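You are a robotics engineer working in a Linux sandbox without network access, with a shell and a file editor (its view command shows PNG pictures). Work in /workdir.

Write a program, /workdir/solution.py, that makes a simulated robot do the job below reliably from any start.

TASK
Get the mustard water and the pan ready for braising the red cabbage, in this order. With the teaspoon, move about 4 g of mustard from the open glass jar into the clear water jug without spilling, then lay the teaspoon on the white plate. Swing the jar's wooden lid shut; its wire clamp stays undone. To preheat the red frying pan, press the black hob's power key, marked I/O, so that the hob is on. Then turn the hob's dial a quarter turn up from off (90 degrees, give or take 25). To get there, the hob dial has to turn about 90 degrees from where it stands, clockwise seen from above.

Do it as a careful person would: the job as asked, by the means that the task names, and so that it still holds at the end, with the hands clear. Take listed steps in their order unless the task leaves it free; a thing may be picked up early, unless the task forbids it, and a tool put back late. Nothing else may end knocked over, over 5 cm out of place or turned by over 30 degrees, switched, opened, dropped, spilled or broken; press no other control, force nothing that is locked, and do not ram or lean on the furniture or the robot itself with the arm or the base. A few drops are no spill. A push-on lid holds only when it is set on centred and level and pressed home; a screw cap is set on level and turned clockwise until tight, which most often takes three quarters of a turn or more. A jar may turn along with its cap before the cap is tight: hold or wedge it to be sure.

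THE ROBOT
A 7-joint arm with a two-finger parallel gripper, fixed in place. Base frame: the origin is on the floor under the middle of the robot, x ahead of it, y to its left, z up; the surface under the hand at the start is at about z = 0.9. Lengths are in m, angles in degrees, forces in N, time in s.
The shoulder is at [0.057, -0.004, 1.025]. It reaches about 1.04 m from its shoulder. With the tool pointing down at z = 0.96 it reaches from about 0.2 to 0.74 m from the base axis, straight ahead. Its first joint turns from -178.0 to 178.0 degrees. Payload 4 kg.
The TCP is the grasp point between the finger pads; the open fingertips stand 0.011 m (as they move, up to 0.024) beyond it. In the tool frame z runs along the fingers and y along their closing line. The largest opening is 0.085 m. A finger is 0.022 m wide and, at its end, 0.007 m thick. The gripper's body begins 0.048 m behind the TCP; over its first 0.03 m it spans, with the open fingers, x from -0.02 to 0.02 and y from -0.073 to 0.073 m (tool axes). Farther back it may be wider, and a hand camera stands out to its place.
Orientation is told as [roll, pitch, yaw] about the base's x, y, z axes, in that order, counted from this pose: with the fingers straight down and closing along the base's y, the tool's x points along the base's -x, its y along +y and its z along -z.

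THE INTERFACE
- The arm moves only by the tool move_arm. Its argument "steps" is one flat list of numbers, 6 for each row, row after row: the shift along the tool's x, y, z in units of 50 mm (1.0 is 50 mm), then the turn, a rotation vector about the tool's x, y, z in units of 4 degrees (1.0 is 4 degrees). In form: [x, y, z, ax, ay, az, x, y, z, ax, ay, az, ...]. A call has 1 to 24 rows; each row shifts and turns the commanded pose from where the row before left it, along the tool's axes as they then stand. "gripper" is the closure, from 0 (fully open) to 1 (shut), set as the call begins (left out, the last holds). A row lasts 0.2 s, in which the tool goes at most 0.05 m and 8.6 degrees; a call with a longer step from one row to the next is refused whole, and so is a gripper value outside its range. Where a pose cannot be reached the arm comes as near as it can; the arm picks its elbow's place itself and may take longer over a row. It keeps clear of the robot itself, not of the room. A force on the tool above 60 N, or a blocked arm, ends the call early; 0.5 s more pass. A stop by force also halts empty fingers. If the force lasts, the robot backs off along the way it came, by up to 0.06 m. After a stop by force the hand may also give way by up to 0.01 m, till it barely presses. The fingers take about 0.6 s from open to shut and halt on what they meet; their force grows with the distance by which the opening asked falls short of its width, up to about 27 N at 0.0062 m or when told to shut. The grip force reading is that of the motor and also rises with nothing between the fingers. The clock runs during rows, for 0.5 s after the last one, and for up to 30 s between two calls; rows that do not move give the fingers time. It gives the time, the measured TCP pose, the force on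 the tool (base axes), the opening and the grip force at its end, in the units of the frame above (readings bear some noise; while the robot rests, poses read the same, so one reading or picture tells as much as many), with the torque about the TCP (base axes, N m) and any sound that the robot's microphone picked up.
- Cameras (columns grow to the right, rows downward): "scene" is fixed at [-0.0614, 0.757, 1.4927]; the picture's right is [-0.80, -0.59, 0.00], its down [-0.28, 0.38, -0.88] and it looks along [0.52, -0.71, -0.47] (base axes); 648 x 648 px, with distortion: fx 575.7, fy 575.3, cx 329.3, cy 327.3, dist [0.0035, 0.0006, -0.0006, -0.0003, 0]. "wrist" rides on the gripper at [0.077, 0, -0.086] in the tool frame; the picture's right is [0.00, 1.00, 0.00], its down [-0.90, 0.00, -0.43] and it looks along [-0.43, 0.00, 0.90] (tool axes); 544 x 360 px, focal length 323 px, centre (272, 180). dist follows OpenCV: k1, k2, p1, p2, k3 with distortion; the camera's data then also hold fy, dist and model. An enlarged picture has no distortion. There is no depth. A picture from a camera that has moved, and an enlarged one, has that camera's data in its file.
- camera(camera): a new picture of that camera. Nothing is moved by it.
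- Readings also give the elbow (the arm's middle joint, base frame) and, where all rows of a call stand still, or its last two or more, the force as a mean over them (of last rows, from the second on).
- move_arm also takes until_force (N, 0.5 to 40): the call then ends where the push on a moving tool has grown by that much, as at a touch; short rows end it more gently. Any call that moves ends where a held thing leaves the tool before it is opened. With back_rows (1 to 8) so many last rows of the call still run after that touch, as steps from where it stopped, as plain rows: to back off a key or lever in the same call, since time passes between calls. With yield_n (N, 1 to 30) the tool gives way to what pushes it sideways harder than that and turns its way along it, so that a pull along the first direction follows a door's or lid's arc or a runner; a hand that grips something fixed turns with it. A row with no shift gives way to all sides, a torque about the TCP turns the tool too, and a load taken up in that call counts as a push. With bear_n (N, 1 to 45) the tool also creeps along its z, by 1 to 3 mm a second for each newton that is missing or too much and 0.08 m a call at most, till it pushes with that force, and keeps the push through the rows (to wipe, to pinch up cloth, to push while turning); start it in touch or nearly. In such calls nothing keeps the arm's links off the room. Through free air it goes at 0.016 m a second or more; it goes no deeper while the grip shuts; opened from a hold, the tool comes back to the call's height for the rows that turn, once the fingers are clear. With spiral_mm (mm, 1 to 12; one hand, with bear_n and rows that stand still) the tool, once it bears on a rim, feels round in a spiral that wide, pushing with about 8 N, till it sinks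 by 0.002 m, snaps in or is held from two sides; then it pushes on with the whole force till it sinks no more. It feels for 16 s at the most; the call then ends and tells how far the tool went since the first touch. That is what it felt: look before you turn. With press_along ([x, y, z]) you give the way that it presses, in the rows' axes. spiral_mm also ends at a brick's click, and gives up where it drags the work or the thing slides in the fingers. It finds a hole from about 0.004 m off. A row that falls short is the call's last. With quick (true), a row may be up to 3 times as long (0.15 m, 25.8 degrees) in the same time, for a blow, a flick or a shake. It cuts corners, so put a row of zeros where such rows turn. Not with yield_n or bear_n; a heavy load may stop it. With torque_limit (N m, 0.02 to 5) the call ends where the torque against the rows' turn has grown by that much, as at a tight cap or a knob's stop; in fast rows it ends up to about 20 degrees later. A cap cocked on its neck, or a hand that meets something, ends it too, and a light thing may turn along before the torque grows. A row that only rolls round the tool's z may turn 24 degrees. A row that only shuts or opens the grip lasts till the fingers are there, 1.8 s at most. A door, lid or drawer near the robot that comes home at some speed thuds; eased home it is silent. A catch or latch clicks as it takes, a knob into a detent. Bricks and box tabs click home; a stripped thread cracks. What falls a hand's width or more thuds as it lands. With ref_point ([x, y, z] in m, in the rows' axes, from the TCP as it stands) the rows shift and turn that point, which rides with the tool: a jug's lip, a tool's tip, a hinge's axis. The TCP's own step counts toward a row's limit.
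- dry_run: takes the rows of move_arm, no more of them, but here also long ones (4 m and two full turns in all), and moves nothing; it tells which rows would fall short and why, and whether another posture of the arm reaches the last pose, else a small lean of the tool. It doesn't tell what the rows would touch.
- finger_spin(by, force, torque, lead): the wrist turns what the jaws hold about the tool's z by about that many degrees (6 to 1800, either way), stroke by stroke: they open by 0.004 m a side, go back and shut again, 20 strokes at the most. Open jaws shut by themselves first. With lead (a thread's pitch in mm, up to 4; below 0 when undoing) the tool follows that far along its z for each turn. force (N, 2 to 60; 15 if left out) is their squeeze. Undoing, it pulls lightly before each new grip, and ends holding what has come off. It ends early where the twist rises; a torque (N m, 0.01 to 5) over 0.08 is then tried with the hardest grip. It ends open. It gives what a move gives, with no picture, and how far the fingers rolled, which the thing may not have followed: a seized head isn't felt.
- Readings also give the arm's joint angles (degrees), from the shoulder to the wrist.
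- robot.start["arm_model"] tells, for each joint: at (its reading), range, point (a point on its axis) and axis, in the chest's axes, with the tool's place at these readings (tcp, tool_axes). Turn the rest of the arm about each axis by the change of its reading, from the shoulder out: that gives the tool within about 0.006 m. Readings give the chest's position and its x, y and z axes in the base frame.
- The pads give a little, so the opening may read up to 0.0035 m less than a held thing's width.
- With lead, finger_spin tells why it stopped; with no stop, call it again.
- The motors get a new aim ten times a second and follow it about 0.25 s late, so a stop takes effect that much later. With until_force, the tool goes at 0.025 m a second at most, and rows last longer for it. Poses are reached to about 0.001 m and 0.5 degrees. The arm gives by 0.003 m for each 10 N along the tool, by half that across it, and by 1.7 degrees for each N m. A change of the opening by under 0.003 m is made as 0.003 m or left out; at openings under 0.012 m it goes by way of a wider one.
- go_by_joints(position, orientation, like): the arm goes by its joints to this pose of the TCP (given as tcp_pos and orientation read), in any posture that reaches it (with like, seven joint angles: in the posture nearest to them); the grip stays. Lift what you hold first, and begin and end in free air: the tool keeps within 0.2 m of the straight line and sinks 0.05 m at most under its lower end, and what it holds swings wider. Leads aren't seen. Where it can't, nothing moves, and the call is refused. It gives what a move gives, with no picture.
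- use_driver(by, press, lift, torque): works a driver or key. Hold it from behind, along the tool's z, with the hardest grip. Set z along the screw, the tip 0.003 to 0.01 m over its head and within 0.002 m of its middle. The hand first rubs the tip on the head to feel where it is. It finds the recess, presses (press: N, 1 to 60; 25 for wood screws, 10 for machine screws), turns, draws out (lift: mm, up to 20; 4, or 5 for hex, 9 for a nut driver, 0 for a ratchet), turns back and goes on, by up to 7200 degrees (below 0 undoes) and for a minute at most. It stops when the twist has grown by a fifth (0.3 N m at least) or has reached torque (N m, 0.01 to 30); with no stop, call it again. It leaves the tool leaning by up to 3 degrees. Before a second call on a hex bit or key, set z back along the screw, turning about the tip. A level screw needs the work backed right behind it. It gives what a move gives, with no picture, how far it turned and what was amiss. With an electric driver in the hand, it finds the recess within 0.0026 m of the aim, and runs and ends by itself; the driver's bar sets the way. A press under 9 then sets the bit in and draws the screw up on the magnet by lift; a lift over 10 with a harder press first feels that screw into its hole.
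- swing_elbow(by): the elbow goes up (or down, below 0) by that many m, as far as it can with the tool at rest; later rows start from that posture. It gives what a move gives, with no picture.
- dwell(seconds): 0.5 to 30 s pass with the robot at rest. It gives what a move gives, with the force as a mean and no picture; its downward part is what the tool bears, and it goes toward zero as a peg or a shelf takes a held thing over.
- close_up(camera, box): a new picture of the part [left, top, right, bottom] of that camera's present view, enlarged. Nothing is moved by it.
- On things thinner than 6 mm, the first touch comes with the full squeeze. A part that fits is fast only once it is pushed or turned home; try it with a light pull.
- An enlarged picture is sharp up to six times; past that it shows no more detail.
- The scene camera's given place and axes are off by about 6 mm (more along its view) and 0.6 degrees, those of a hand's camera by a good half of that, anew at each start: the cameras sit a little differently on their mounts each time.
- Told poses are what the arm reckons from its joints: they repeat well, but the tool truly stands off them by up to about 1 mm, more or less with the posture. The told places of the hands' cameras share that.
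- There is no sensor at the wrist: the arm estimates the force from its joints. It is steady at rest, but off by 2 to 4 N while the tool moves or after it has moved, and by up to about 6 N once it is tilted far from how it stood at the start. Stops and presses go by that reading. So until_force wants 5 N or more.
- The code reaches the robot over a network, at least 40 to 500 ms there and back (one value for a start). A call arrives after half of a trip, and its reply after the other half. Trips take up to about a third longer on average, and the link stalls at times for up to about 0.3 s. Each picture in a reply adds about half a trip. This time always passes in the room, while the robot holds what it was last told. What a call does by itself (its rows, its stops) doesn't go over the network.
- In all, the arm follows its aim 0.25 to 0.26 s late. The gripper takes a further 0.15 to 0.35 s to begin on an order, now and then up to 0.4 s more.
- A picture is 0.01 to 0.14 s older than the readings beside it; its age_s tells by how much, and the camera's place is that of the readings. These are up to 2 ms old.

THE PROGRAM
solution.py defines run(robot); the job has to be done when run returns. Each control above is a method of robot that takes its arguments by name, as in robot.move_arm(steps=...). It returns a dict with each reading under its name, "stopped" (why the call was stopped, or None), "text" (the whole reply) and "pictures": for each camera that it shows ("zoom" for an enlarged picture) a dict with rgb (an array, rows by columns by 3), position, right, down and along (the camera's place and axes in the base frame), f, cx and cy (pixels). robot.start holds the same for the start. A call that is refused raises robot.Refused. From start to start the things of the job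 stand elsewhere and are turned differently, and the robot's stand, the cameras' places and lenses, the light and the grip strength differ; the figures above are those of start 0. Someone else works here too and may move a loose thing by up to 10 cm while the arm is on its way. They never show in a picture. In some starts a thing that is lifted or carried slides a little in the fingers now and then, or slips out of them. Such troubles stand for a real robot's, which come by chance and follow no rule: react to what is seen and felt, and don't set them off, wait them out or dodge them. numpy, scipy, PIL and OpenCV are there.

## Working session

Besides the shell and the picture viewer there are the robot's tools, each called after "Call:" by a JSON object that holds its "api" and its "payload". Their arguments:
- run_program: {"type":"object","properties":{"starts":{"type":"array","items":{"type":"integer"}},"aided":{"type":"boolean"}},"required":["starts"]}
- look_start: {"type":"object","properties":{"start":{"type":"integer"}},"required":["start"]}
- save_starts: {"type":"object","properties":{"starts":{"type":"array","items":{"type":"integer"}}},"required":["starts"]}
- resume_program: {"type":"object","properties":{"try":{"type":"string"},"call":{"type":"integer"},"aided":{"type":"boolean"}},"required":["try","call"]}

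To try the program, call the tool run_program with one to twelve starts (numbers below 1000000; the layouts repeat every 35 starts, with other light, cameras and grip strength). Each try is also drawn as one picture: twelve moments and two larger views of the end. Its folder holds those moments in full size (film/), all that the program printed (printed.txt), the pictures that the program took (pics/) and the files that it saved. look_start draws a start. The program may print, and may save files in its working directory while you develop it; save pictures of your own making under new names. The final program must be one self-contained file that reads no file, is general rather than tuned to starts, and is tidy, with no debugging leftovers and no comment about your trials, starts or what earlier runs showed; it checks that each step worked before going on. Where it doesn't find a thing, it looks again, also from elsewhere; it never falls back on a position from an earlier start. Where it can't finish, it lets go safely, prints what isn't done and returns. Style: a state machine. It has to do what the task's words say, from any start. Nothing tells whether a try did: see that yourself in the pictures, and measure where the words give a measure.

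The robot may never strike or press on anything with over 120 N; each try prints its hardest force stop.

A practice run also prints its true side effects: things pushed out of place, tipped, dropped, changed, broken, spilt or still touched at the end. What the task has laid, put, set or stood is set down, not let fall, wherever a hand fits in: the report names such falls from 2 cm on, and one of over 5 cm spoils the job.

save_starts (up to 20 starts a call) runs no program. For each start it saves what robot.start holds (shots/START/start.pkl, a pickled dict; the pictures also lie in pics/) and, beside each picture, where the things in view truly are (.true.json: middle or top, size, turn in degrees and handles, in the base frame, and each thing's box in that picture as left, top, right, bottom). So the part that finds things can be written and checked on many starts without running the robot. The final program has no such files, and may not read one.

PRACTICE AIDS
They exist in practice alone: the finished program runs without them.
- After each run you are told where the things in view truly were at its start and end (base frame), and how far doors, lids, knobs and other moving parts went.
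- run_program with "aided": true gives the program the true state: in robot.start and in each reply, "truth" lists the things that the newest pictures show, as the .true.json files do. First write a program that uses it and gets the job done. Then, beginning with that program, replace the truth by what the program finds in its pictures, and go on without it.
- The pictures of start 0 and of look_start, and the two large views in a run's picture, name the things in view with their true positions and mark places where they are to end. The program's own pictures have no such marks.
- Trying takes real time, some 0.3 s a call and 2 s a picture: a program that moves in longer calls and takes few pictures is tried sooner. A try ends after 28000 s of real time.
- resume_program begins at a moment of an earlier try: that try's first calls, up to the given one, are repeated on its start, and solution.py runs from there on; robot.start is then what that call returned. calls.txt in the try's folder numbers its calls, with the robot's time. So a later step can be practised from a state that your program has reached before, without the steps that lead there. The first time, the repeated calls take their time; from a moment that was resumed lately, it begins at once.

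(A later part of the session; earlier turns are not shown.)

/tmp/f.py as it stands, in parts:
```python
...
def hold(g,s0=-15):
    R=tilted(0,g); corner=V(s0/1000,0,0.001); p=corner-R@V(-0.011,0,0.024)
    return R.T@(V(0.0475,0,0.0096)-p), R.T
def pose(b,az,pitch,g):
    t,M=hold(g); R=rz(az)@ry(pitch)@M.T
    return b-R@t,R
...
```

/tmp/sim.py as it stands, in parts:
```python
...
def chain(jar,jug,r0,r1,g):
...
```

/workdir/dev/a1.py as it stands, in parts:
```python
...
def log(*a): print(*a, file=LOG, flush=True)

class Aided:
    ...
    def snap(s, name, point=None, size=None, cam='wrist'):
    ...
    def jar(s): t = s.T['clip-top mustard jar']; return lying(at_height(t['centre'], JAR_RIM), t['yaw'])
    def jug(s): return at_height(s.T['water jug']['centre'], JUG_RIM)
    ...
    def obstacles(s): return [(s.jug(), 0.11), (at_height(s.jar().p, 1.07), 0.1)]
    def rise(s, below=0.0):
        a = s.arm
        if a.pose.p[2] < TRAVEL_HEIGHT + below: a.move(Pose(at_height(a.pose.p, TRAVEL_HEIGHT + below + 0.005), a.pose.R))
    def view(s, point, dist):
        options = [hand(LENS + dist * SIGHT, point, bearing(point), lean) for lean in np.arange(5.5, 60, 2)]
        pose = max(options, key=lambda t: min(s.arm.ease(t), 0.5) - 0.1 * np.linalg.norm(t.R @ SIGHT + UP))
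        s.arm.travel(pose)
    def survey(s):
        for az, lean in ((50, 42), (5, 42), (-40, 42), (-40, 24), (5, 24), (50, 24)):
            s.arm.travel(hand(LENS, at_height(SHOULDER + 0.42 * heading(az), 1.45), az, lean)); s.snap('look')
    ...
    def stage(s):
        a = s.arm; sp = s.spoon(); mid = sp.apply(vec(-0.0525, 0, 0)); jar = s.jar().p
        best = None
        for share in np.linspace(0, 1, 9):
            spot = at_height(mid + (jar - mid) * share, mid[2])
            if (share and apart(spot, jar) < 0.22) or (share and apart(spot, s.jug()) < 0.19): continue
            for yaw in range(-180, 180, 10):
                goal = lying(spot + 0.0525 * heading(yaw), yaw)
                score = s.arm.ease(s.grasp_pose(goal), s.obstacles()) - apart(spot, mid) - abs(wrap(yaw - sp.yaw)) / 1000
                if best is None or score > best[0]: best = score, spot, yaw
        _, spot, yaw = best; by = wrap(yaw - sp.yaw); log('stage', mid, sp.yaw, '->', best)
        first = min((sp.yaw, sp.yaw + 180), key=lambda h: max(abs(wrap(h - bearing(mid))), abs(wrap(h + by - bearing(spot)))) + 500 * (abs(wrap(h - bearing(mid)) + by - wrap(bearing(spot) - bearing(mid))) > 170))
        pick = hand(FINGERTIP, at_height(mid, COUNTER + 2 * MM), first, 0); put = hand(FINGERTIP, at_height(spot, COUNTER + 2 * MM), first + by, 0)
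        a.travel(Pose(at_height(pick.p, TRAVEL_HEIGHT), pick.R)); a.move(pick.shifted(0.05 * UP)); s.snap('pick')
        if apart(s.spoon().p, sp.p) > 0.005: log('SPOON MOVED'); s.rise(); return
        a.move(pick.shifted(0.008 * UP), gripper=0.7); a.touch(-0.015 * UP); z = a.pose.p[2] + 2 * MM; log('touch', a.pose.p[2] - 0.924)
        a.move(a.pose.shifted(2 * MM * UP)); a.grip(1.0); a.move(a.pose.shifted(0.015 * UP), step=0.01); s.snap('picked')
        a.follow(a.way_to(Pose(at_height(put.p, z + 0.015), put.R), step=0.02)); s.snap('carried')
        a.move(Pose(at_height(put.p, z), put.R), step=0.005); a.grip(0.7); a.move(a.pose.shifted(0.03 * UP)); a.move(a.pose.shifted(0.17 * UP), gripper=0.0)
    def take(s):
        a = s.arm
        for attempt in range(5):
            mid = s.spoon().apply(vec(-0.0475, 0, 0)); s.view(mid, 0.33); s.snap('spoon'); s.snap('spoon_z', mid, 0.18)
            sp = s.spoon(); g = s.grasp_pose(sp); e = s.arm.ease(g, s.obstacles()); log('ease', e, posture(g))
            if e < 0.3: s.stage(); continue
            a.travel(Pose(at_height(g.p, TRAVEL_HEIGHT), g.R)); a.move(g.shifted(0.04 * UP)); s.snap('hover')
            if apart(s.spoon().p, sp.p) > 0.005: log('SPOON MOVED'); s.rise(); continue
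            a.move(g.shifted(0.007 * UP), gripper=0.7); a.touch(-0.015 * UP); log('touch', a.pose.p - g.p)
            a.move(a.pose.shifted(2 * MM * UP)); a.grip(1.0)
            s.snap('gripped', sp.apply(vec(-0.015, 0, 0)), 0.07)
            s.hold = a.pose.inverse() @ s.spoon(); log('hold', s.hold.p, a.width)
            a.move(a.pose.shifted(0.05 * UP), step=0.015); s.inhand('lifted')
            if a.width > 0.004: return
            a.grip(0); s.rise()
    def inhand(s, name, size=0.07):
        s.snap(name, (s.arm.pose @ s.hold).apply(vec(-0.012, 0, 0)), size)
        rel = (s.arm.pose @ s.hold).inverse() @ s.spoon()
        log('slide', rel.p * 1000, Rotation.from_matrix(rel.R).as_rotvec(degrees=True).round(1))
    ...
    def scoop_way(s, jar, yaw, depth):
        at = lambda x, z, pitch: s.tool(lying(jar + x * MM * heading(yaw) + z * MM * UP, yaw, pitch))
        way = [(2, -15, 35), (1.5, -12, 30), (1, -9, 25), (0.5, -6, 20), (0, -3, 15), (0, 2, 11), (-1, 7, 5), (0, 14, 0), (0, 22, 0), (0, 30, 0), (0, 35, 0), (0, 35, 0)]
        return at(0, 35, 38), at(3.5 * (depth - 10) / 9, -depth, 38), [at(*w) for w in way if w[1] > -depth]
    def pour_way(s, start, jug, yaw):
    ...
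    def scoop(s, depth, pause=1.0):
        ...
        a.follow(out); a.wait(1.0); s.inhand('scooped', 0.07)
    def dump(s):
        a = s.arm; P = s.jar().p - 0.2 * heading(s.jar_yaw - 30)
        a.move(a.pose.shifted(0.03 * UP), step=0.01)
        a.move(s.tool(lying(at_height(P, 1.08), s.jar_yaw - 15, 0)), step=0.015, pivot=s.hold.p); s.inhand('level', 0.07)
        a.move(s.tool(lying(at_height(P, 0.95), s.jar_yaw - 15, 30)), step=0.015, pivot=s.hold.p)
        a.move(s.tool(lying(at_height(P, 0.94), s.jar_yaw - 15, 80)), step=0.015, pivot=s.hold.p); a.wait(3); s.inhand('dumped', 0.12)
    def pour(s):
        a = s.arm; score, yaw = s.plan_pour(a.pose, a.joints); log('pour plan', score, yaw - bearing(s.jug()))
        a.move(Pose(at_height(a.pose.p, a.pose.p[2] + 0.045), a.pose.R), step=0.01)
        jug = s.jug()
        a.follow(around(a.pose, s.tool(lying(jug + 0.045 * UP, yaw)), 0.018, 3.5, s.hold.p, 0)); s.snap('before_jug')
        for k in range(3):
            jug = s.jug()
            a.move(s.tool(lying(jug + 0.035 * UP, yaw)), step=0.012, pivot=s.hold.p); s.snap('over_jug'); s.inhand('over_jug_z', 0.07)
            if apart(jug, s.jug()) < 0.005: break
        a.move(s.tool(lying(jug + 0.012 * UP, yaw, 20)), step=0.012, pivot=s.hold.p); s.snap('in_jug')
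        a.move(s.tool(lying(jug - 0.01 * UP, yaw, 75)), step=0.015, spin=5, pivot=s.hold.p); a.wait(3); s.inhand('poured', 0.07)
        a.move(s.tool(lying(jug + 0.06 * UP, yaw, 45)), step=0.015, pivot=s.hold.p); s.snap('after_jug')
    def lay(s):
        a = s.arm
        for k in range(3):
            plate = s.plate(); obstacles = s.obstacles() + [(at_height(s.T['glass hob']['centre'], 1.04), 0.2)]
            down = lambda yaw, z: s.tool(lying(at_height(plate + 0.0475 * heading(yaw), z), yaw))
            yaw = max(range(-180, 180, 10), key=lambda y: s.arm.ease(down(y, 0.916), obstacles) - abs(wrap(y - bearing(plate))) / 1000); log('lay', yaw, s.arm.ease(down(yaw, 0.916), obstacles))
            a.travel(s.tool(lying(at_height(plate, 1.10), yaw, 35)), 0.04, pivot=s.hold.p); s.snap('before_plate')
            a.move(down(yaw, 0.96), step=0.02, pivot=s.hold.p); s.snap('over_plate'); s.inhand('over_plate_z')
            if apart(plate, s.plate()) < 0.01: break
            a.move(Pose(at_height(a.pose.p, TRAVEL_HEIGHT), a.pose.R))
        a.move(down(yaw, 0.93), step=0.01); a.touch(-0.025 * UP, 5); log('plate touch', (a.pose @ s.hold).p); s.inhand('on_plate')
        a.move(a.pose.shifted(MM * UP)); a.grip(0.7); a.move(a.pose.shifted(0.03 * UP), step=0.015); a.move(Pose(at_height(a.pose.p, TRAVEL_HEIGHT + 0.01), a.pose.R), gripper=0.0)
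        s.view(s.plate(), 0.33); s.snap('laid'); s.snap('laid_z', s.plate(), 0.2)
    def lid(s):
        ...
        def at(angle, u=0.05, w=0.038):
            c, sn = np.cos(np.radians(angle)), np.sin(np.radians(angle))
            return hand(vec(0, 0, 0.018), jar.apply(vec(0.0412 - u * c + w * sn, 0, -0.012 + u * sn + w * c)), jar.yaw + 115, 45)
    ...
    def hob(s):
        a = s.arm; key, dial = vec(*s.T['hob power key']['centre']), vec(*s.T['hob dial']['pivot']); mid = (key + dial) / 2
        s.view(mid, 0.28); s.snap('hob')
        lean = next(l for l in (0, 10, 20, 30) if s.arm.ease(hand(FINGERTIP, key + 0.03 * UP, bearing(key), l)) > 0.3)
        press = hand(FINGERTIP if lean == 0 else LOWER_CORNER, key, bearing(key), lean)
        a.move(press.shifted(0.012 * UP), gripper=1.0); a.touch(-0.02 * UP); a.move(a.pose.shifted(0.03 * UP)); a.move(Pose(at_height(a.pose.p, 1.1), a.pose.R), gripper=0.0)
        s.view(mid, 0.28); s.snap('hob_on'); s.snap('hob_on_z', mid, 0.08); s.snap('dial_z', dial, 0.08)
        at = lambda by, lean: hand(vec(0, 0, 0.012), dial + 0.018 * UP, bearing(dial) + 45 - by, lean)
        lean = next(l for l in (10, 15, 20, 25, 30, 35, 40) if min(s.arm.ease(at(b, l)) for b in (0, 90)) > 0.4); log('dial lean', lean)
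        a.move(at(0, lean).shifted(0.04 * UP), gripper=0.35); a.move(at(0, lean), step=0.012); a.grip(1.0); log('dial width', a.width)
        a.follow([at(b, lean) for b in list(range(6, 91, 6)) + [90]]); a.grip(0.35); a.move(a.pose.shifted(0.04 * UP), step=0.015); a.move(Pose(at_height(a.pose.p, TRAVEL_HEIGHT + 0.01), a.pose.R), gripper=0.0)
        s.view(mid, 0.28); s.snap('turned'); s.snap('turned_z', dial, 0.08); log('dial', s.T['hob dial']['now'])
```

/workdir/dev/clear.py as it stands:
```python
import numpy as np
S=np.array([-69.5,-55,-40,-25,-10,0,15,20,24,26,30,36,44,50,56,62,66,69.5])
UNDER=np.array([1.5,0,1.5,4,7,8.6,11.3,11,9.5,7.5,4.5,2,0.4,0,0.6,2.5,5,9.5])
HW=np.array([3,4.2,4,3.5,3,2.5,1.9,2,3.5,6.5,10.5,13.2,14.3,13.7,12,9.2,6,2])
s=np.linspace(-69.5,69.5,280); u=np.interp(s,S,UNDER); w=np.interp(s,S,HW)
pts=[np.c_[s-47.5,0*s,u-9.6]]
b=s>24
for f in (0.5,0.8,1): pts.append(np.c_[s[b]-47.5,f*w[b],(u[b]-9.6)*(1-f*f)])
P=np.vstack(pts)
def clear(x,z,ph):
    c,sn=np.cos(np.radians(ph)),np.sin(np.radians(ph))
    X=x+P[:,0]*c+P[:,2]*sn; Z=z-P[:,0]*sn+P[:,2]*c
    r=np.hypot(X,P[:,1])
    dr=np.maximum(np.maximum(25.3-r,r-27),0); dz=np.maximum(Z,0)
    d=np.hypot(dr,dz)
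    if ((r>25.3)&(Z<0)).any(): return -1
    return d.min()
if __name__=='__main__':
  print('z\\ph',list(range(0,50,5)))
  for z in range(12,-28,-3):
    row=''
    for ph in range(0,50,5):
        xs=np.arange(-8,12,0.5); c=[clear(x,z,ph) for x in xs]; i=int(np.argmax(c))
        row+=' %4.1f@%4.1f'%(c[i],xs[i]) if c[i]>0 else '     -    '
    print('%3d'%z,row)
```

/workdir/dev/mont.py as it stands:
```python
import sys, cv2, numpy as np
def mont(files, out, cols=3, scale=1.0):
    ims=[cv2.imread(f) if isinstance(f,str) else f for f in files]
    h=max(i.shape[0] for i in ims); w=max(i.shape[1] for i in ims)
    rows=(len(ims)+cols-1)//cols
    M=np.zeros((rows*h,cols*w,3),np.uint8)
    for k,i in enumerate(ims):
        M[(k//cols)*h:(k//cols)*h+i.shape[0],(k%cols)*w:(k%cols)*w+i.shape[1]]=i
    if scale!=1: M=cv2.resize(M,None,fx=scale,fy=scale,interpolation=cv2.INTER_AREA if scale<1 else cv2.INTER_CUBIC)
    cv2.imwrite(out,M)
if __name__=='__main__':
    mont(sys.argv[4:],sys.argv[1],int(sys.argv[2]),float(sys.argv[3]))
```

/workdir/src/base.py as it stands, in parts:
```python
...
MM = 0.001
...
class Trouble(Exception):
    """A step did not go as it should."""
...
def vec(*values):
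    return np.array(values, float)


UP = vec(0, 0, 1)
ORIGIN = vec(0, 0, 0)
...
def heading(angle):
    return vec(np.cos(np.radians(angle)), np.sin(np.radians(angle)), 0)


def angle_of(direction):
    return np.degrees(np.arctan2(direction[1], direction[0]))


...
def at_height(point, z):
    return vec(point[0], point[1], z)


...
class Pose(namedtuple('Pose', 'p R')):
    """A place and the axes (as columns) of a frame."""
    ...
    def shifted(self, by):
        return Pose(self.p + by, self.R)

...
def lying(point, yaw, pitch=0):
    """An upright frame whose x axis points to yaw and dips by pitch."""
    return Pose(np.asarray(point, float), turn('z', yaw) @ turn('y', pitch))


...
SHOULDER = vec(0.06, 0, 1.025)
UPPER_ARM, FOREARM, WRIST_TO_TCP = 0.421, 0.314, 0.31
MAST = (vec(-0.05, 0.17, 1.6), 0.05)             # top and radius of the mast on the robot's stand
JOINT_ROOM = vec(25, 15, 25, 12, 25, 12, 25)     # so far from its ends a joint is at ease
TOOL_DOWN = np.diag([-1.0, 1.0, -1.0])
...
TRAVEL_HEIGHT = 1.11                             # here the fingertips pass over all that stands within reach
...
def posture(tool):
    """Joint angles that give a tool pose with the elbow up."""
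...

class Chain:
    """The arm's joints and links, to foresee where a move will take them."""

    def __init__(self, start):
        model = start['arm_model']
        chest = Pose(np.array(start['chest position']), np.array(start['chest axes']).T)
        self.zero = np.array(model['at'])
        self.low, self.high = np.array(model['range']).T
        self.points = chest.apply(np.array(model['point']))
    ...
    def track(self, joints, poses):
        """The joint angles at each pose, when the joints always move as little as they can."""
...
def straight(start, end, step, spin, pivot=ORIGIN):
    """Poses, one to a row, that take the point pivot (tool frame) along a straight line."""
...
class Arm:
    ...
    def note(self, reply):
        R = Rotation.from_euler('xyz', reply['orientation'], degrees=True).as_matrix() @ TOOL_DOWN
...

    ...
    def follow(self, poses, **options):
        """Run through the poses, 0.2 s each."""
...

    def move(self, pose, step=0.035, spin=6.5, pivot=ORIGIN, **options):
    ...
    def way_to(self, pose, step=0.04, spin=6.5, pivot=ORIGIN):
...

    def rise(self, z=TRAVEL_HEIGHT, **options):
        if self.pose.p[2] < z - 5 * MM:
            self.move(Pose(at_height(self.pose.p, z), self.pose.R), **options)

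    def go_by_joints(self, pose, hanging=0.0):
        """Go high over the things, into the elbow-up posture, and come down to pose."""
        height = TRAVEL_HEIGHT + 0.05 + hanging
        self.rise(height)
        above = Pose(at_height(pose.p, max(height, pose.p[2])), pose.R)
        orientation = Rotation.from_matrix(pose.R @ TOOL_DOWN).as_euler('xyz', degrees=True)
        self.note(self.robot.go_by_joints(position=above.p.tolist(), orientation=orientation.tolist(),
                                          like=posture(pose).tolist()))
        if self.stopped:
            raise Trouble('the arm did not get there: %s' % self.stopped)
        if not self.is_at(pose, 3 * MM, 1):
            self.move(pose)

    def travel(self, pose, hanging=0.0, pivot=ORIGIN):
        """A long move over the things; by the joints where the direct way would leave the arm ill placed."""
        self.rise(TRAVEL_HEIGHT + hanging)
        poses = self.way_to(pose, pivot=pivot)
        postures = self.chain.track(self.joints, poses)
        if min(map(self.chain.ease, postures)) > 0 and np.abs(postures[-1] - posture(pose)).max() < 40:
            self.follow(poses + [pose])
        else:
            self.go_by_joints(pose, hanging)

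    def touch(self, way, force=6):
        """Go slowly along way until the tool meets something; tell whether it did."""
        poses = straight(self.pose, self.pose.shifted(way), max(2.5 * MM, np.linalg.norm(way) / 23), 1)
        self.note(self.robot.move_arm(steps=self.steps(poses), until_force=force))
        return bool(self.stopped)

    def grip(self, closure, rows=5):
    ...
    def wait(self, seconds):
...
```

```bash
cd /workdir; tail -12 runs/010_start1/log.txt | cut -c1-150; tail -7 runs/010_start4/log.txt | cut -c1-200; grep -h "MOVED\|slide\|plan" runs/010_start{2,3,5,6}/log.txt | cut -c1-100 | head -60 | paste - - ; python3 dev/mont.py view/a.png 4 0.68 runs/010_start{6,3,5,2}/*_dipped.png runs/010_start{6,3,5,2}/*_level.png runs/010_start{6,3,5,2}/*_dumped.png runs/010_start1/*_{picked,carried}.png
```

```text
  t 36.3 [0.3238 0.4262 0.976 ] q [41.4, 32.2, -28.1, 79.9, 15.4, 71.7, -48.7] w 0.0853 F [-0.6, 0.7, -0.4]  
12_pick {'centre': [0.329, 0.429, 0.907], 'yaw': 22.0, 'tilt': 0}
  t 38.2 [0.3245 0.4275 0.9342] q [41.9, 34.9, -27.0, 83.4, 16.4, 66.0, -49.5] w 0.026 F [-0.1, 0.2, 1.2]  
  t 40.4 [0.3244 0.4276 0.9243] q [42.1, 35.5, -26.7, 84.3, 16.6, 64.5, -49.8] w 0.026 F [0.0, -0.4, 1.8] stopped in row 7: the force on the tool chan
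touch 0.00029999999999996696
  t 41.4 [0.3241 0.4275 0.9261] q [42.1, 35.3, -26.7, 84.2, 16.6, 64.8, -49.8] w 0.026 F [0.3, -0.1, 0.4]  
  t 43.4 [0.3241 0.4275 0.9261] q [42.1, 35.3, -26.7, 84.2, 16.6, 64.8, -49.8] w 0.0069 F [0.3, 0.0, 0.4]  
  t 44.6 [0.3246 0.4279 0.9415] q [42.0, 34.4, -26.9, 82.7, 16.0, 67.1, -49.2] w 0.0069 F [0.2, 0.8, -0.9]  
13_picked {'centre': [0.329, 0.43, 0.922], 'yaw': 22.0, 'tilt': 1}
  t 47.0 [0.3647 0.4178 0.9413] q [46.0, 33.8, -12.9, 80.5, 7.6, 66.4, -89.5] w 0.0 F [-0.4, 0.2, -0.2]  
14_carried {'centre': [0.367, 0.417, 0.907], 'yaw': -28.0, 'tilt': 5}
  t 47.8 [0.3652 0.4168 0.9386] q [45.8, 34.0, -12.9, 80.8, 7.6, 66.0, -89.3] w 0.0 F [-0.3, 0.0, 0.1] stopped in row 1: the held thing left the tool;
09_jar_z {'centre': [0.372, 0.604, 0.907], 'yaw': 148.0, 'tilt': 0}
  t 30.9 [0.3569 0.574  1.1291] q [45.4, 32.1, -34.9, 58.3, 23.1, 69.5, -12.7] w 0.0852 F [0.8, 1.1, 1.1]  
10_spoon {'centre': [0.372, 0.604, 0.907], 'yaw': 148.0, 'tilt': 0}
11_spoon_z {'centre': [0.372, 0.604, 0.907], 'yaw': 148.0, 'tilt': 0}
ease -1.5886987091081781 [ 38.2496  76.4599   0.      21.9716 -56.5971 102.4844 107.5321]
stage [0.3762 0.6014 0.9096] 148.0 -> (np.float64(0.882), array([0.3762, 0.6014, 0.9096]), 30)
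  t 32.2 [0.3567 0.5739 1.1603] q [46.8, 32.3, -34.8, 51.8, 22.8, 75.3, -11.4] w 0.0852 F [-0.3, 1.3, 0.6]  
slide [-0.3936  0.4528  0.3   ] [-0.  0. -0.]	plan 20 1.0 0.13755874148266423 55.0
plan 10 1.0 0.8 70.0	slide [-1.1429 -1.0989 -0.3461] [ 0.7 -0.1 -0.8]
slide [-0.8013 -1.4037 -0.7112] [ 0.6  0.7 -0.7]	slide [-1.5974 -1.2182 -0.7963] [ 0.8  0.2 -0.6]
slide [-1.6576 -1.5125 -1.3927] [-0.1  1.2 -0.5]	slide [-0.9699 -0.4855 -0.6947] [ 0.   0.9 -0.2]
slide [-0.7178 -0.9556  0.8242] [ 3.4  0.2 -0.6]	slide [-0.0414 -0.0549  0.1364] [-0.  -0.1 -0.1]
plan 20 1.0 0.77 85.0	slide [0.2113 0.4841 0.5977] [ 0.6 -0.8 -0.5]
slide [ 0.433  -0.0258  1.0168] [ 0.5 -0.9 -0.7]	slide [-0.298   0.1581  1.4558] [ 0.5 -1.  -0.7]
slide [ 0.586  -0.5139 -0.4756] [-0.2  1.  -0.7]	slide [-0.5162 -0.0353 -1.2019] [0.  0.8 0.1]
slide [0.2324 0.4534 0.757 ] [ 1.4 -0.9 -0.1]	slide [ 0.5338 -0.5402 -0.6061] [-0.   0.3 -0. ]
plan 20 1.0 0.8 70.0	slide [-2.3808 -1.1994 -1.7708] [-1.   0.9  0.9]
slide [-1.2722 -0.819  -1.1259] [-0.5  1.2  0.9]	slide [-1.5471 -0.5168 -1.4873] [-0.8  1.   1.2]
slide [-1.4463 -1.5959 -2.0767] [0.1 1.9 1.2]	slide [-1.2236 -0.2048 -1.2698] [-0.2  1.9  1.2]
slide [-2.2909  0.2176 -1.786 ] [-7.3  1.   1.3]	slide [ 0.0866  0.05   -0.3   ] [-0.  0. -0.]
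plan 20 1.0 0.7073170622904541 70.0	slide [-0.763  -1.4875  0.3739] [-0.  -0.2 -0.2]
slide [-0.6673 -1.2316  0.0848] [ 0.5 -0.  -0.3]	slide [-0.6495 -1.772   0.4798] [ 0.8  0.  -0.8]
slide [-0.2799 -1.3237  0.435 ] [-0.1 -0.1 -0.5]	slide [-0.2976 -1.4083  0.8664] [-0.2  0.1 -0.9]
slide [-1.2223 -1.3108 -0.5128] [ 2.3  0.1 -0.5]	
```

View /workdir/view/a.png

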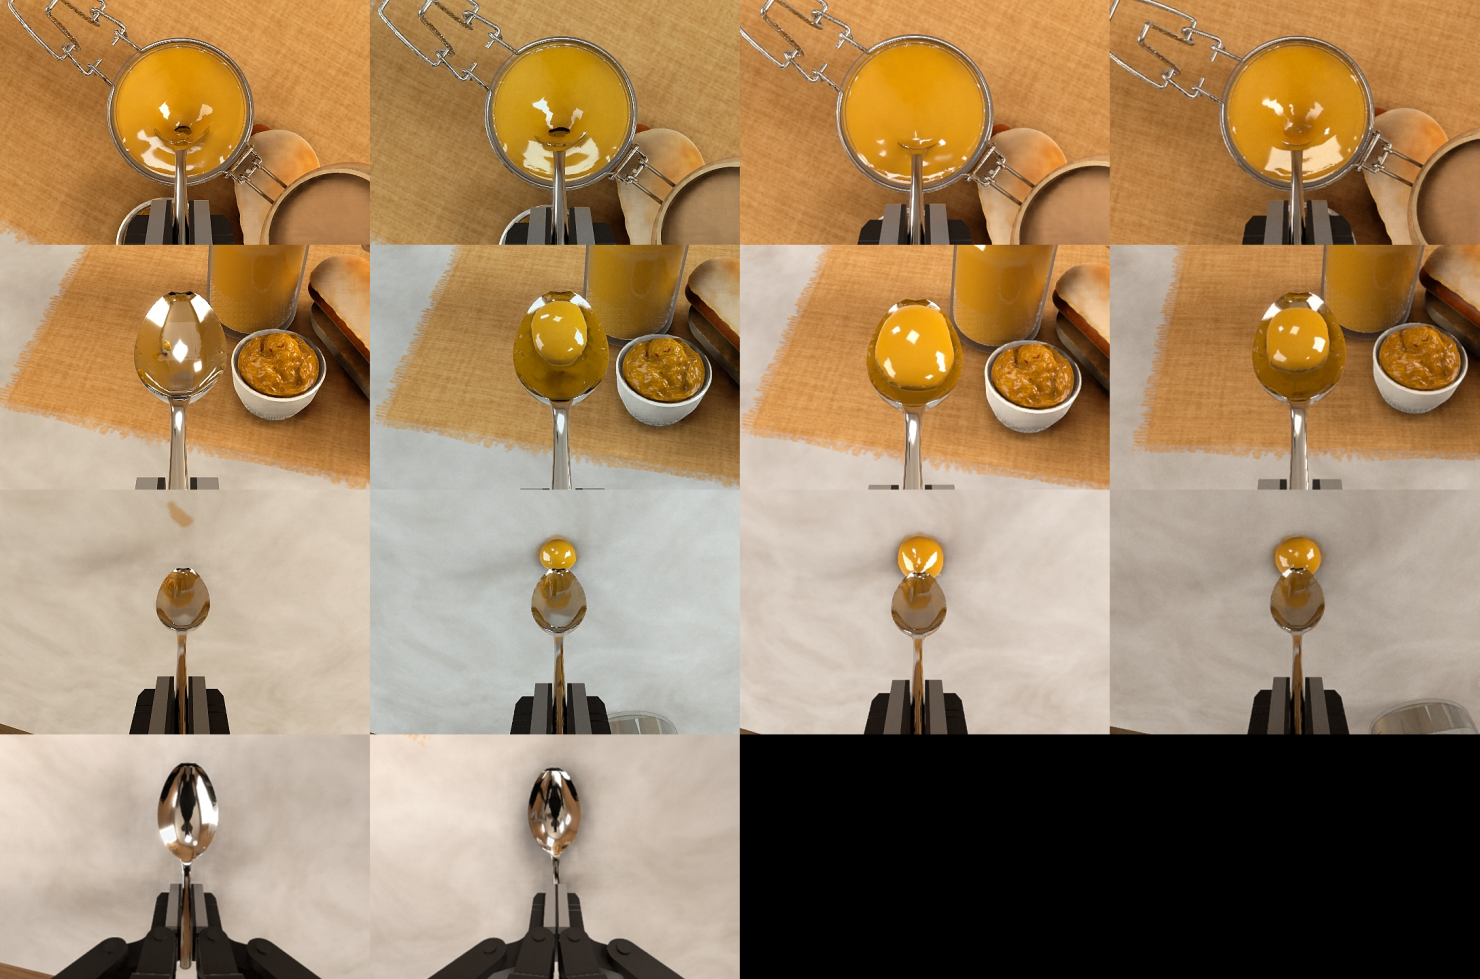

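```bash
cd /workdir; python3 dev/clear.py | sed -n '1p;9,20p'; python3 - <<'E'
s=open('src/base.py').read()
a=s.index('    def rise(self'); b=s.index('    def touch(')
s=s[:a]+'''    def rise(self, z=TRAVEL_HEIGHT, **options):
        if self.pose.p[2] < z - 5 * MM:
            self.move(overhead(self.pose, z), **options)

    def go_by_joints(self, pose):
        orientation = Rotation.from_matrix(pose.R @ TOOL_DOWN).as_euler('xyz', degrees=True)
        self.note(self.robot.go_by_joints(position=pose.p.tolist(), orientation=orientation.tolist(),
                                          like=posture(pose).tolist()))
        if self.stopped:
            raise Trouble('the arm did not get there: %s' % self.stopped)

    def travel(self, pose, hanging=0.0, pivot=ORIGIN):
        """Go over the things and down to pose; by the joints where the direct way would leave the arm ill placed."""
        height = TRAVEL_HEIGHT + hanging
        self.rise(height)
        above = overhead(pose, height)
        poses = self.way_to(above, pivot=pivot) + straight(above, pose, 0.03, 6)
        postures = self.chain.track(self.joints, poses)
        if min(map(self.chain.ease, postures)) > -0.1 and np.abs(postures[-1] - posture(pose)).max() < 40:
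            self.follow(poses + [pose])
            return
        self.rise(height + 0.05)
        self.go_by_joints(overhead(pose, height + 0.05))
        self.move(pose, step=0.03)

'''+s[b:]
s=s.replace('''class Chain:''','''def overhead(tool, z):
    """The pose raised to at least z, and drawn in toward the robot as far as the arm's reach asks for."""
    tool = Pose(at_height(tool.p, max(z, tool.p[2])), tool.R)
    span = tool.p - WRIST_TO_TCP * tool.R[:, 2] - SHOULDER
    excess = np.hypot(*span[:2]) - np.sqrt(max(STRETCH ** 2 - span[2] ** 2, 0))
    return tool.shifted(-max(excess, 0) * heading(angle_of(span)))


class Chain:''').replace("MAST = (","STRETCH = 0.72                                   # the farthest that the wrist is sent from the shoulder\nMAST = (")
open('src/base.py','w').write(s)
s=open('dev/a1.py').read()
s=s.replace("a.travel(Pose(at_height(pick.p, TRAVEL_HEIGHT), pick.R)); a.move(pick.shifted(0.05 * UP))","a.travel(pick.shifted(0.035 * UP))")
s=s.replace("a.move(a.pose.shifted(0.17 * UP), gripper=0.0)","a.rise(gripper=0.0)")
s=s.replace("a.travel(Pose(at_height(g.p, TRAVEL_HEIGHT), g.R)); a.move(g.shifted(0.04 * UP))","a.travel(g.shifted(0.04 * UP))")
s=s.replace("if e < 0.3: s.stage(); continue","if e < 0.3:\n                try: s.stage()\n                except Trouble as t: log('TROUBLE', t); a.grip(0.7); a.rise(gripper=0.0)\n                continue")
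s=s.replace("    def rise(s, below=0.0):\n        a = s.arm\n        if a.pose.p[2] < TRAVEL_HEIGHT + below: a.move(Pose(at_height(a.pose.p, TRAVEL_HEIGHT + below + 0.005), a.pose.R))","    def rise(s): s.arm.rise()")
s=s.replace("a.move(press.shifted(0.012 * UP), gripper=1.0)","a.travel(press.shifted(0.06 * UP)); s.snap('over_key'); a.move(press.shifted(0.012 * UP), gripper=1.0)")
s=s.replace("a.move(Pose(at_height(a.pose.p, 1.1), a.pose.R), gripper=0.0)","a.rise(gripper=0.0)").replace("a.move(Pose(at_height(a.pose.p, TRAVEL_HEIGHT + 0.01), a.pose.R), gripper=0.0)","a.rise(gripper=0.0)")
s=s.replace("a.move(at(0, lean).shifted(0.04 * UP), gripper=0.35); a.move(at(0, lean), step=0.012)","a.travel(at(0, lean).shifted(0.04 * UP)); s.snap('over_dial'); a.grip(0.35, 1); a.move(at(0, lean), step=0.012)")
s=s.replace("at_height(s.T['glass hob']['centre'], 1.04), 0.2)","at_height(vec(*s.T['hob power key']['centre']) + vec(0.15, -0.105, 0), 1.04), 0.2)")
s=s.replace("way = [(2, -15, 35)","way = [(4.5, -21, 41), (3, -18, 38), (2, -15, 35)").replace("at(3.5 * (depth - 10) / 9, -depth, 38)","at(min(4.5, 3.5 * (depth - 10) / 9), -depth, max(38, 38 + (depth - 19) * 1.3))").replace("if w[1] > -depth]","if w[1] > 1 - depth]")
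a=s.index('    def dump(s)'); b=s.index('    def pour(s)')
s=s[:a]+'''    def dump(s, k):
        a = s.arm; P = s.jar().p + vec(-0.2, -0.03 + 0.05 * k, 0); yaw = s.jar_yaw + 5
        a.move(a.pose.shifted(0.03 * UP), step=0.01)
        a.move(s.tool(lying(at_height(P, 1.08), yaw, 0)), step=0.015, pivot=s.hold.p); s.inhand('level', 0.07)
        a.move(s.tool(lying(at_height(P, 0.97), yaw, 20)), step=0.015, pivot=s.hold.p)
        a.move(s.tool(lying(at_height(P, 0.95), yaw, 75)), step=0.015, pivot=s.hold.p); a.wait(3)
        s.puddles = getattr(s, 'puddles', []) + [at_height(P, 0.905)]
        a.move(s.tool(lying(at_height(P - 0.05 * heading(yaw), 1.03), yaw, 40)), step=0.025, pivot=s.hold.p); s.snap('puddle', s.puddles[-1], 0.08)
'''+s[b:]
open('dev/a1.py','w').write(s)
E
cat > dev/m2.py <<'E'
def run(robot):
    s = Aided(robot)
    s.survey()
    s.view(at_height(s.jug(), 0.94), 0.38); s.snap('jug')
    s.view(s.jar().p, 0.25); s.snap('jar'); s.snap('jar_z', s.jar().p, 0.16)
    key = round(robot.start['pictures']['scene']['position'][0], 2)
    plan = {1.37: [(20, 1), (22, 3), (24, 3)], 0.3: [(19, 3), (22, 1), (24, 3)], 1.2: [(22, 3), (24, 3)], 1.03: [(18, 3), (20, 3), (22, 3)], 1.07: [(20, 3)], -0.31: [(21, 3), (23, 3), (25, 3)]}[key]
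    try:
        s.take()
        for k, (depth, pause) in enumerate(plan):
            s.scoop(depth, pause); s.dump(k)
        s.lay(); s.lid(); s.hob()
    except Exception as e: print(repr(e))
E
cat src/base.py dev/a1.py dev/m2.py > solution.py; python3 -c "import solution"; rm -f log.txt
```

```text
z\ph [0, 5, 10, 15, 20, 25, 30, 35, 40, 45]
 -9      -         -         -      0.4@ 3.5  2.4@ 2.0  4.1@ 1.0  5.6@ 0.5  6.7@ 0.0  8.0@ 0.0  9.2@ 0.0
-12      -         -         -         -      0.4@ 4.0  2.4@ 2.5  4.5@ 1.5  6.2@ 1.0  7.8@ 0.5  9.1@ 0.5
-15      -         -         -         -         -      0.6@ 4.5  2.8@ 3.0  5.0@ 2.0  6.9@ 1.0  8.9@ 0.5
-18      -         -         -         -         -         -      0.8@ 5.0  3.2@ 4.0  5.6@ 2.5  7.9@ 1.5
-21      -         -         -         -         -         -         -      1.3@ 5.5  3.9@ 4.5  6.3@ 3.0
-24      -         -         -         -         -         -         -         -      2.2@ 6.0  4.7@ 4.5
-27      -         -         -         -         -         -         -         -      0.4@ 7.5  3.2@ 6.5
```

Call:
{"api": "run_program", "payload": {"starts": [1,4,7,8,9,10], "aided": true}}

```text
start 1: the program ran to its end; ended at 279 s after 176 calls; force stops 0; side effects: spilled 12 ml or g; something was spilt; picture: runs/011_start1/film.png
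truly, at the start (base frame, m): teaspoon middle [0.329, 0.429, 0.907], turned 22.0 degrees; clip-top mustard jar middle [0.65, 0.351, 0.957], turned -76.0 degrees; water jug middle [0.32, 0.128, 0.972], turned -171.0 degrees; side plate middle [0.38, -0.205, 0.91], turned -172.0 degrees; wooden jar lid middle [0.67, 0.272, 1.022], turned to 125.0 degrees (shut 0.0, open 125.0); hob power key middle [0.587, -0.145, 0.952], slid to -0.0 (shut 0.0, open 0.002); hob dial middle [0.587, -0.335, 0.965], turned to 0.0 degrees (shut 0.0, open 235.0); heap of mustard middle [0.595, 0.294, 0.927]
truly, at the end (base frame, m): teaspoon middle [0.373, -0.216, 0.916], turned 60.0 degrees; clip-top mustard jar middle [0.641, 0.347, 0.957], turned -66.0 degrees; water jug middle [0.32, 0.128, 0.972], turned -171.0 degrees; side plate middle [0.38, -0.205, 0.91], turned -172.0 degrees; wooden jar lid middle [0.642, 0.346, 1.022], turned to -0.0 degrees (shut 0.0, open 125.0); hob power key middle [0.587, -0.145, 0.952], slid to -0.0 (shut 0.0, open 0.002); hob dial middle [0.587, -0.335, 0.965], turned to 89.5 degrees (shut 0.0, open 235.0); red frying pan middle [0.746, -0.339, 0.995], turned -108.0 degrees; glass hob middle [0.735, -0.25, 0.926], turned -90.0 degrees; silicone turner middle [0.647, -0.015, 0.908], turned 180.0 degrees; red cabbage shred middle [0.913, -0.009, 0.954], turned -123.0 degrees
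truly, parts that move: wooden jar lid turns from 0 (shut) to 125 (open) degrees: 125 at the start, -0 to 125 on the way, -0 at the end; hob power key slides from 0 (shut) to 2 (open) mm: -0 at the start, -0 to 0.8 on the way, -0 at the end; hob dial turns from 0 (shut) to 235 (open) degrees: 0 at the start, 0 to 89.5 on the way, 89.5 at the end; wire clamp lever turns from 0 (shut) to 155 (open) degrees: 155 at the start, 152.6 to 155 on the way, 152.6 at the end; wire clamp loop turns from 0 (shut) to 235 (open) degrees: 235 at the start, 235 to 235 on the way, 235 at the end; wire clamp bow slides from 0 (shut) to 9 (open) mm: -0 at the start, -0 to -0 on the way, -0 at the end

start 4: the program ran to its end; ended at 191 s after 121 calls; force stops 0; side effects: spilled 10 ml or g; teaspoon is still touched; something was spilt; picture: runs/011_start4/film.png
truly, at the start (base frame, m): teaspoon middle [0.372, 0.604, 0.907], turned 148.0 degrees; clip-top mustard jar middle [0.65, 0.401, 0.957], turned -76.0 degrees; water jug middle [0.378, 0.202, 0.972], turned 1.0 degrees; side plate middle [0.4, -0.192, 0.91], turned -25.0 degrees; wooden jar lid middle [0.67, 0.322, 1.022], turned to 125.0 degrees (shut 0.0, open 125.0); hob power key middle [0.587, -0.095, 0.952], slid to -0.0 (shut 0.0, open 0.002); hob dial middle [0.587, -0.285, 0.965], turned to 0.0 degrees (shut 0.0, open 235.0); silicone turner middle [0.648, 0.035, 0.908], turned 180.0 degrees
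truly, at the end (base frame, m): teaspoon middle [0.407, 0.395, 1.168], turned 60.0 degrees; clip-top mustard jar middle [0.65, 0.401, 0.957], turned -76.0 degrees; water jug middle [0.378, 0.202, 0.972], turned 0.0 degrees; side plate middle [0.4, -0.192, 0.91], turned -25.0 degrees; wooden jar lid middle [0.67, 0.322, 1.022], turned to 125.0 degrees (shut 0.0, open 125.0); hob power key middle [0.587, -0.095, 0.952], slid to -0.0 (shut 0.0, open 0.002); hob dial middle [0.587, -0.285, 0.965], turned to 0.0 degrees (shut 0.0, open 235.0); wire clamp lever middle [0.637, 0.452, 1.017], turned to 152.8 degrees (shut 0.0, open 155.0); wire clamp loop middle [0.634, 0.463, 1.005], turned to 235.0 degrees (shut 0.0, open 235.0); wire clamp bow middle [0.631, 0.477, 1.006], slid to -0.0 (shut 0.0, open 0.009); heap of mustard middle [0.595, 0.344, 0.927]; little mustard dish middle [0.595, 0.343, 0.918], turned -95.0 degrees; frankfurter sausage middle [0.65, 0.297, 0.927]; hot dog bun middle [0.656, 0.29, 0.931]; burlap cloth middle [0.664, 0.379, 0.901], its own corners [[0.467, 0.486, 0.901], [0.617, 0.159, 0.901], [0.862, 0.272, 0.901], [0.715, 0.6, 0.901]], 100% lying open
truly, parts that move: wooden jar lid turns from 0 (shut) to 125 (open) degrees: 125 at the start, 125 to 125 on the way, 125 at the end; hob power key slides from 0 (shut) to 2 (open) mm: -0 at the start, -0 to -0 on the way, -0 at the end; hob dial turns from 0 (shut) to 235 (open) degrees: 0 at the start, 0 to 0 on the way, 0 at the end; wire clamp lever turns from 0 (shut) to 155 (open) degrees: 155 at the start, 152.8 to 155 on the way, 152.8 at the end; wire clamp loop turns from 0 (shut) to 235 (open) degrees: 235 at the start, 235 to 235 on the way, 235 at the end; wire clamp bow slides from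 0 (shut) to 9 (open) mm: -0 at the start, -0 to -0 on the way, -0 at the end
Refused('it found no way there; nothing moved')

start 7: the program ran to its end; ended at 234 s after 149 calls; force stops 0; side effects: spilled 10 ml or g; something was spilt; picture: runs/011_start7/film.png
truly, at the start (base frame, m): teaspoon middle [0.241, 0.399, 0.907], turned 85.0 degrees; clip-top mustard jar middle [0.65, 0.351, 0.957], turned -76.0 degrees; water jug middle [0.334, 0.111, 0.972], turned 121.0 degrees; side plate middle [0.362, -0.226, 0.91], turned 35.0 degrees; wooden jar lid middle [0.67, 0.272, 1.022], turned to 125.0 degrees (shut 0.0, open 125.0); hob power key middle [0.587, -0.145, 0.952], slid to -0.0 (shut 0.0, open 0.002); hob dial middle [0.587, -0.335, 0.965], turned to 0.0 degrees (shut 0.0, open 235.0); silicone turner middle [0.647, -0.015, 0.908], turned 180.0 degrees
truly, at the end (base frame, m): teaspoon middle [0.361, -0.225, 0.913], turned -131.0 degrees; clip-top mustard jar middle [0.65, 0.351, 0.957], turned -73.0 degrees; water jug middle [0.334, 0.111, 0.972], turned 121.0 degrees; side plate middle [0.362, -0.226, 0.91], turned 35.0 degrees; wooden jar lid middle [0.65, 0.35, 1.022], turned to -0.0 degrees (shut 0.0, open 125.0); hob power key middle [0.587, -0.145, 0.952], slid to -0.0 (shut 0.0, open 0.002); hob dial middle [0.587, -0.335, 0.965], turned to 90.0 degrees (shut 0.0, open 235.0); red frying pan middle [0.746, -0.339, 0.995], turned -108.0 degrees; glass hob middle [0.735, -0.25, 0.926], turned -90.0 degrees; silicone turner middle [0.647, -0.015, 0.908], turned 180.0 degrees; red cabbage shred middle [0.913, -0.009, 0.954], turned -123.0 degrees
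truly, parts that move: wooden jar lid turns from 0 (shut) to 125 (open) degrees: 125 at the start, -0 to 125 on the way, -0 at the end; hob power key slides from 0 (shut) to 2 (open) mm: -0 at the start, -0 to 0.9 on the way, -0 at the end; hob dial turns from 0 (shut) to 235 (open) degrees: 0 at the start, 0 to 90 on the way, 90 at the end; wire clamp lever turns from 0 (shut) to 155 (open) degrees: 155 at the start, 152.2 to 155 on the way, 152.2 at the end; wire clamp loop turns from 0 (shut) to 235 (open) degrees: 235 at the start, 235 to 235 on the way, 235 at the end; wire clamp bow slides from 0 (shut) to 9 (open) mm: -0 at the start, -0 to -0 on the way, -0 at the end

start 8: the program ran to its end; ended at 86 s after 50 calls; force stops 0; side effects: teaspoon on the floor; teaspoon was dropped, not set down; picture: runs/011_start8/film.png
truly, at the start (base frame, m): teaspoon middle [0.232, 0.472, 0.907], turned 56.0 degrees; clip-top mustard jar middle [0.65, 0.401, 0.957], turned -76.0 degrees; water jug middle [0.346, 0.157, 0.972], turned 158.0 degrees; side plate middle [0.35, -0.187, 0.91], turned 99.0 degrees; wooden jar lid middle [0.67, 0.322, 1.022], turned to 125.0 degrees (shut 0.0, open 125.0); hob power key middle [0.587, -0.095, 0.952], slid to -0.0 (shut 0.0, open 0.002); hob dial middle [0.587, -0.285, 0.965], turned to 0.0 degrees (shut 0.0, open 235.0); silicone turner middle [0.648, 0.035, 0.908], turned 180.0 degrees
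truly, at the end (base frame, m): teaspoon middle [0.11, 0.476, 0.448], turned -15.0 degrees; clip-top mustard jar middle [0.65, 0.401, 0.957], turned -76.0 degrees; water jug middle [0.346, 0.157, 0.972], turned 158.0 degrees; side plate middle [0.35, -0.187, 0.91], turned 99.0 degrees; wooden jar lid middle [0.67, 0.322, 1.022], turned to 125.0 degrees (shut 0.0, open 125.0); hob power key middle [0.587, -0.095, 0.952], slid to -0.0 (shut 0.0, open 0.002); hob dial middle [0.587, -0.285, 0.965], turned to 0.0 degrees (shut 0.0, open 235.0); wire clamp bow middle [0.63, 0.477, 1.007], slid to -0.0 (shut 0.0, open 0.009); wire clamp loop middle [0.634, 0.463, 1.006], turned to 235.0 degrees (shut 0.0, open 235.0); wire clamp lever middle [0.637, 0.451, 1.017], turned to 155.0 degrees (shut 0.0, open 155.0); burlap cloth middle [0.664, 0.379, 0.901], its own corners [[0.467, 0.486, 0.901], [0.617, 0.159, 0.901], [0.862, 0.272, 0.901], [0.715, 0.6, 0.901]], 100% lying open; frankfurter sausage middle [0.65, 0.297, 0.927]; hot dog bun middle [0.656, 0.29, 0.931]
truly, parts that move: wooden jar lid turns from 0 (shut) to 125 (open) degrees: 125 at the start, 125 to 125 on the way, 125 at the end; hob power key slides from 0 (shut) to 2 (open) mm: -0 at the start, -0 to -0 on the way, -0 at the end; hob dial turns from 0 (shut) to 235 (open) degrees: 0 at the start, 0 to 0 on the way, 0 at the end; wire clamp lever turns from 0 (shut) to 155 (open) degrees: 155 at the start, 155 to 155 on the way, 155 at the end; wire clamp loop turns from 0 (shut) to 235 (open) degrees: 235 at the start, 235 to 235 on the way, 235 at the end; wire clamp bow slides from 0 (shut) to 9 (open) mm: -0 at the start, -0 to -0 on the way, -0 at the end; utensil drawer slides from 0 (shut) to 340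 (open) mm: 0 at the start, 0 to 0 on the way, 0 at the end
Trouble('the arm did not get there: stopped in row 5: the held thing left the tool; the commanded pose is now the measured one')

start 9: the program ran to its end; ended at 238 s after 147 calls; force stops 0; side effects: spilled 4 ml or g; something was spilt; picture: runs/011_start9/film.png
truly, at the start (base frame, m): teaspoon middle [0.406, 0.401, 0.907], turned 96.0 degrees; clip-top mustard jar middle [0.65, 0.351, 0.957], turned -76.0 degrees; water jug middle [0.366, 0.105, 0.972], turned -94.0 degrees; side plate middle [0.371, -0.192, 0.91], turned 174.0 degrees; wooden jar lid middle [0.67, 0.272, 1.022], turned to 125.0 degrees (shut 0.0, open 125.0); hob power key middle [0.587, -0.145, 0.952], slid to -0.0 (shut 0.0, open 0.002); hob dial middle [0.587, -0.335, 0.965], turned to 0.0 degrees (shut 0.0, open 235.0); heap of mustard middle [0.595, 0.294, 0.927]; wire clamp lever middle [0.637, 0.401, 1.017], turned to 155.0 degrees (shut 0.0, open 155.0); little mustard dish middle [0.595, 0.293, 0.918], turned -92.0 degrees; wire clamp loop middle [0.634, 0.413, 1.006], turned to 235.0 degrees (shut 0.0, open 235.0); wire clamp bow middle [0.63, 0.427, 1.007], slid to -0.0 (shut 0.0, open 0.009); frankfurter sausage middle [0.65, 0.247, 0.927]; hot dog bun middle [0.656, 0.24, 0.931]; burlap cloth middle [0.664, 0.329, 0.901], its own corners [[0.467, 0.436, 0.901], [0.617, 0.109, 0.901], [0.862, 0.222, 0.901], [0.715, 0.55, 0.901]], 100% lying open
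truly, at the end (base frame, m): teaspoon middle [0.371, -0.193, 0.913], turned 70.0 degrees; clip-top mustard jar middle [0.65, 0.351, 0.957], turned -74.0 degrees; water jug middle [0.366, 0.105, 0.972], turned -94.0 degrees; side plate middle [0.371, -0.192, 0.91], turned 174.0 degrees; wooden jar lid middle [0.65, 0.35, 1.022], turned to -0.0 degrees (shut 0.0, open 125.0); hob power key middle [0.587, -0.145, 0.952], slid to -0.0 (shut 0.0, open 0.002); hob dial middle [0.587, -0.335, 0.965], turned to 90.1 degrees (shut 0.0, open 235.0); red frying pan middle [0.746, -0.339, 0.995], turned -108.0 degrees; glass hob middle [0.735, -0.25, 0.926], turned -90.0 degrees; silicone turner middle [0.647, -0.015, 0.908], turned 180.0 degrees
truly, parts that move: wooden jar lid turns from 0 (shut) to 125 (open) degrees: 125 at the start, -0 to 125 on the way, -0 at the end; hob power key slides from 0 (shut) to 2 (open) mm: -0 at the start, -0 to 0.9 on the way, -0 at the end; hob dial turns from 0 (shut) to 235 (open) degrees: 0 at the start, 0 to 90.1 on the way, 90.1 at the end; wire clamp lever turns from 0 (shut) to 155 (open) degrees: 155 at the start, 153.1 to 155 on the way, 153.1 at the end; wire clamp loop turns from 0 (shut) to 235 (open) degrees: 235 at the start, 235 to 235 on the way, 235 at the end; wire clamp bow slides from 0 (shut) to 9 (open) mm: -0 at the start, -0 to -0 on the way, -0 at the end

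start 10: the program ran to its end; ended at 288 s after 174 calls; force stops 0; side effects: spilled 13 ml or g; something was spilt; picture: runs/011_start10/film.png
truly, at the start (base frame, m): teaspoon middle [0.343, 0.405, 0.907], turned 142.0 degrees; clip-top mustard jar middle [0.65, 0.351, 0.957], turned -76.0 degrees; water jug middle [0.327, 0.206, 0.972], turned -13.0 degrees; side plate middle [0.393, -0.252, 0.91], turned 13.0 degrees; wooden jar lid middle [0.67, 0.272, 1.022], turned to 125.0 degrees (shut 0.0, open 125.0); hob power key middle [0.587, -0.145, 0.952], slid to -0.0 (shut 0.0, open 0.002); hob dial middle [0.587, -0.335, 0.965], turned to 0.0 degrees (shut 0.0, open 235.0); heap of mustard middle [0.595, 0.294, 0.927]; little mustard dish middle [0.595, 0.293, 0.918], turned -92.0 degrees; silicone turner middle [0.647, -0.015, 0.908], turned 180.0 degrees; hot dog bun middle [0.656, 0.24, 0.931]; frankfurter sausage middle [0.65, 0.247, 0.927]; wire clamp lever middle [0.637, 0.401, 1.017], turned to 155.0 degrees (shut 0.0, open 155.0)
truly, at the end (base frame, m): teaspoon middle [0.384, -0.266, 0.916], turned 61.0 degrees; clip-top mustard jar middle [0.642, 0.346, 0.957], turned -65.0 degrees; water jug middle [0.329, 0.205, 0.972], turned -10.0 degrees; side plate middle [0.393, -0.252, 0.91], turned 13.0 degrees; wooden jar lid middle [0.642, 0.345, 1.021], turned to -0.0 degrees (shut 0.0, open 125.0); hob power key middle [0.587, -0.145, 0.952], slid to -0.0 (shut 0.0, open 0.002); hob dial middle [0.587, -0.335, 0.965], turned to 89.7 degrees (shut 0.0, open 235.0); red frying pan middle [0.746, -0.339, 0.995], turned -108.0 degrees; glass hob middle [0.735, -0.25, 0.926], turned -90.0 degrees; silicone turner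 middle [0.647, -0.015, 0.908], turned 180.0 degrees; linen drawer middle [0.406, -0.327, 0.768], slid to 0.0 (shut 0.0, open 0.34)
truly, parts that move: wooden jar lid turns from 0 (shut) to 125 (open) degrees: 125 at the start, -0 to 125 on the way, -0 at the end; hob power key slides from 0 (shut) to 2 (open) mm: -0 at the start, -0 to 1 on the way, -0 at the end; hob dial turns from 0 (shut) to 235 (open) degrees: 0 at the start, 0 to 89.7 on the way, 89.7 at the end; wire clamp lever turns from 0 (shut) to 155 (open) degrees: 155 at the start, 152.1 to 155 on the way, 152.1 at the end; wire clamp loop turns from 0 (shut) to 235 (open) degrees: 235 at the start, 235 to 235 on the way, 235 at the end; wire clamp bow slides from 0 (shut) to 9 (open) mm: -0 at the start, -0 to -0 on the way, -0 at the end; utensil drawer slides from 0 (shut) to 340 (open) mm: 0 at the start, 0 to 0 on the way, 0 at the end; linen drawer slides from 0 (shut) to 340 (open) mm: 0 at the start, 0 to 0 on the way, 0 at the end
```

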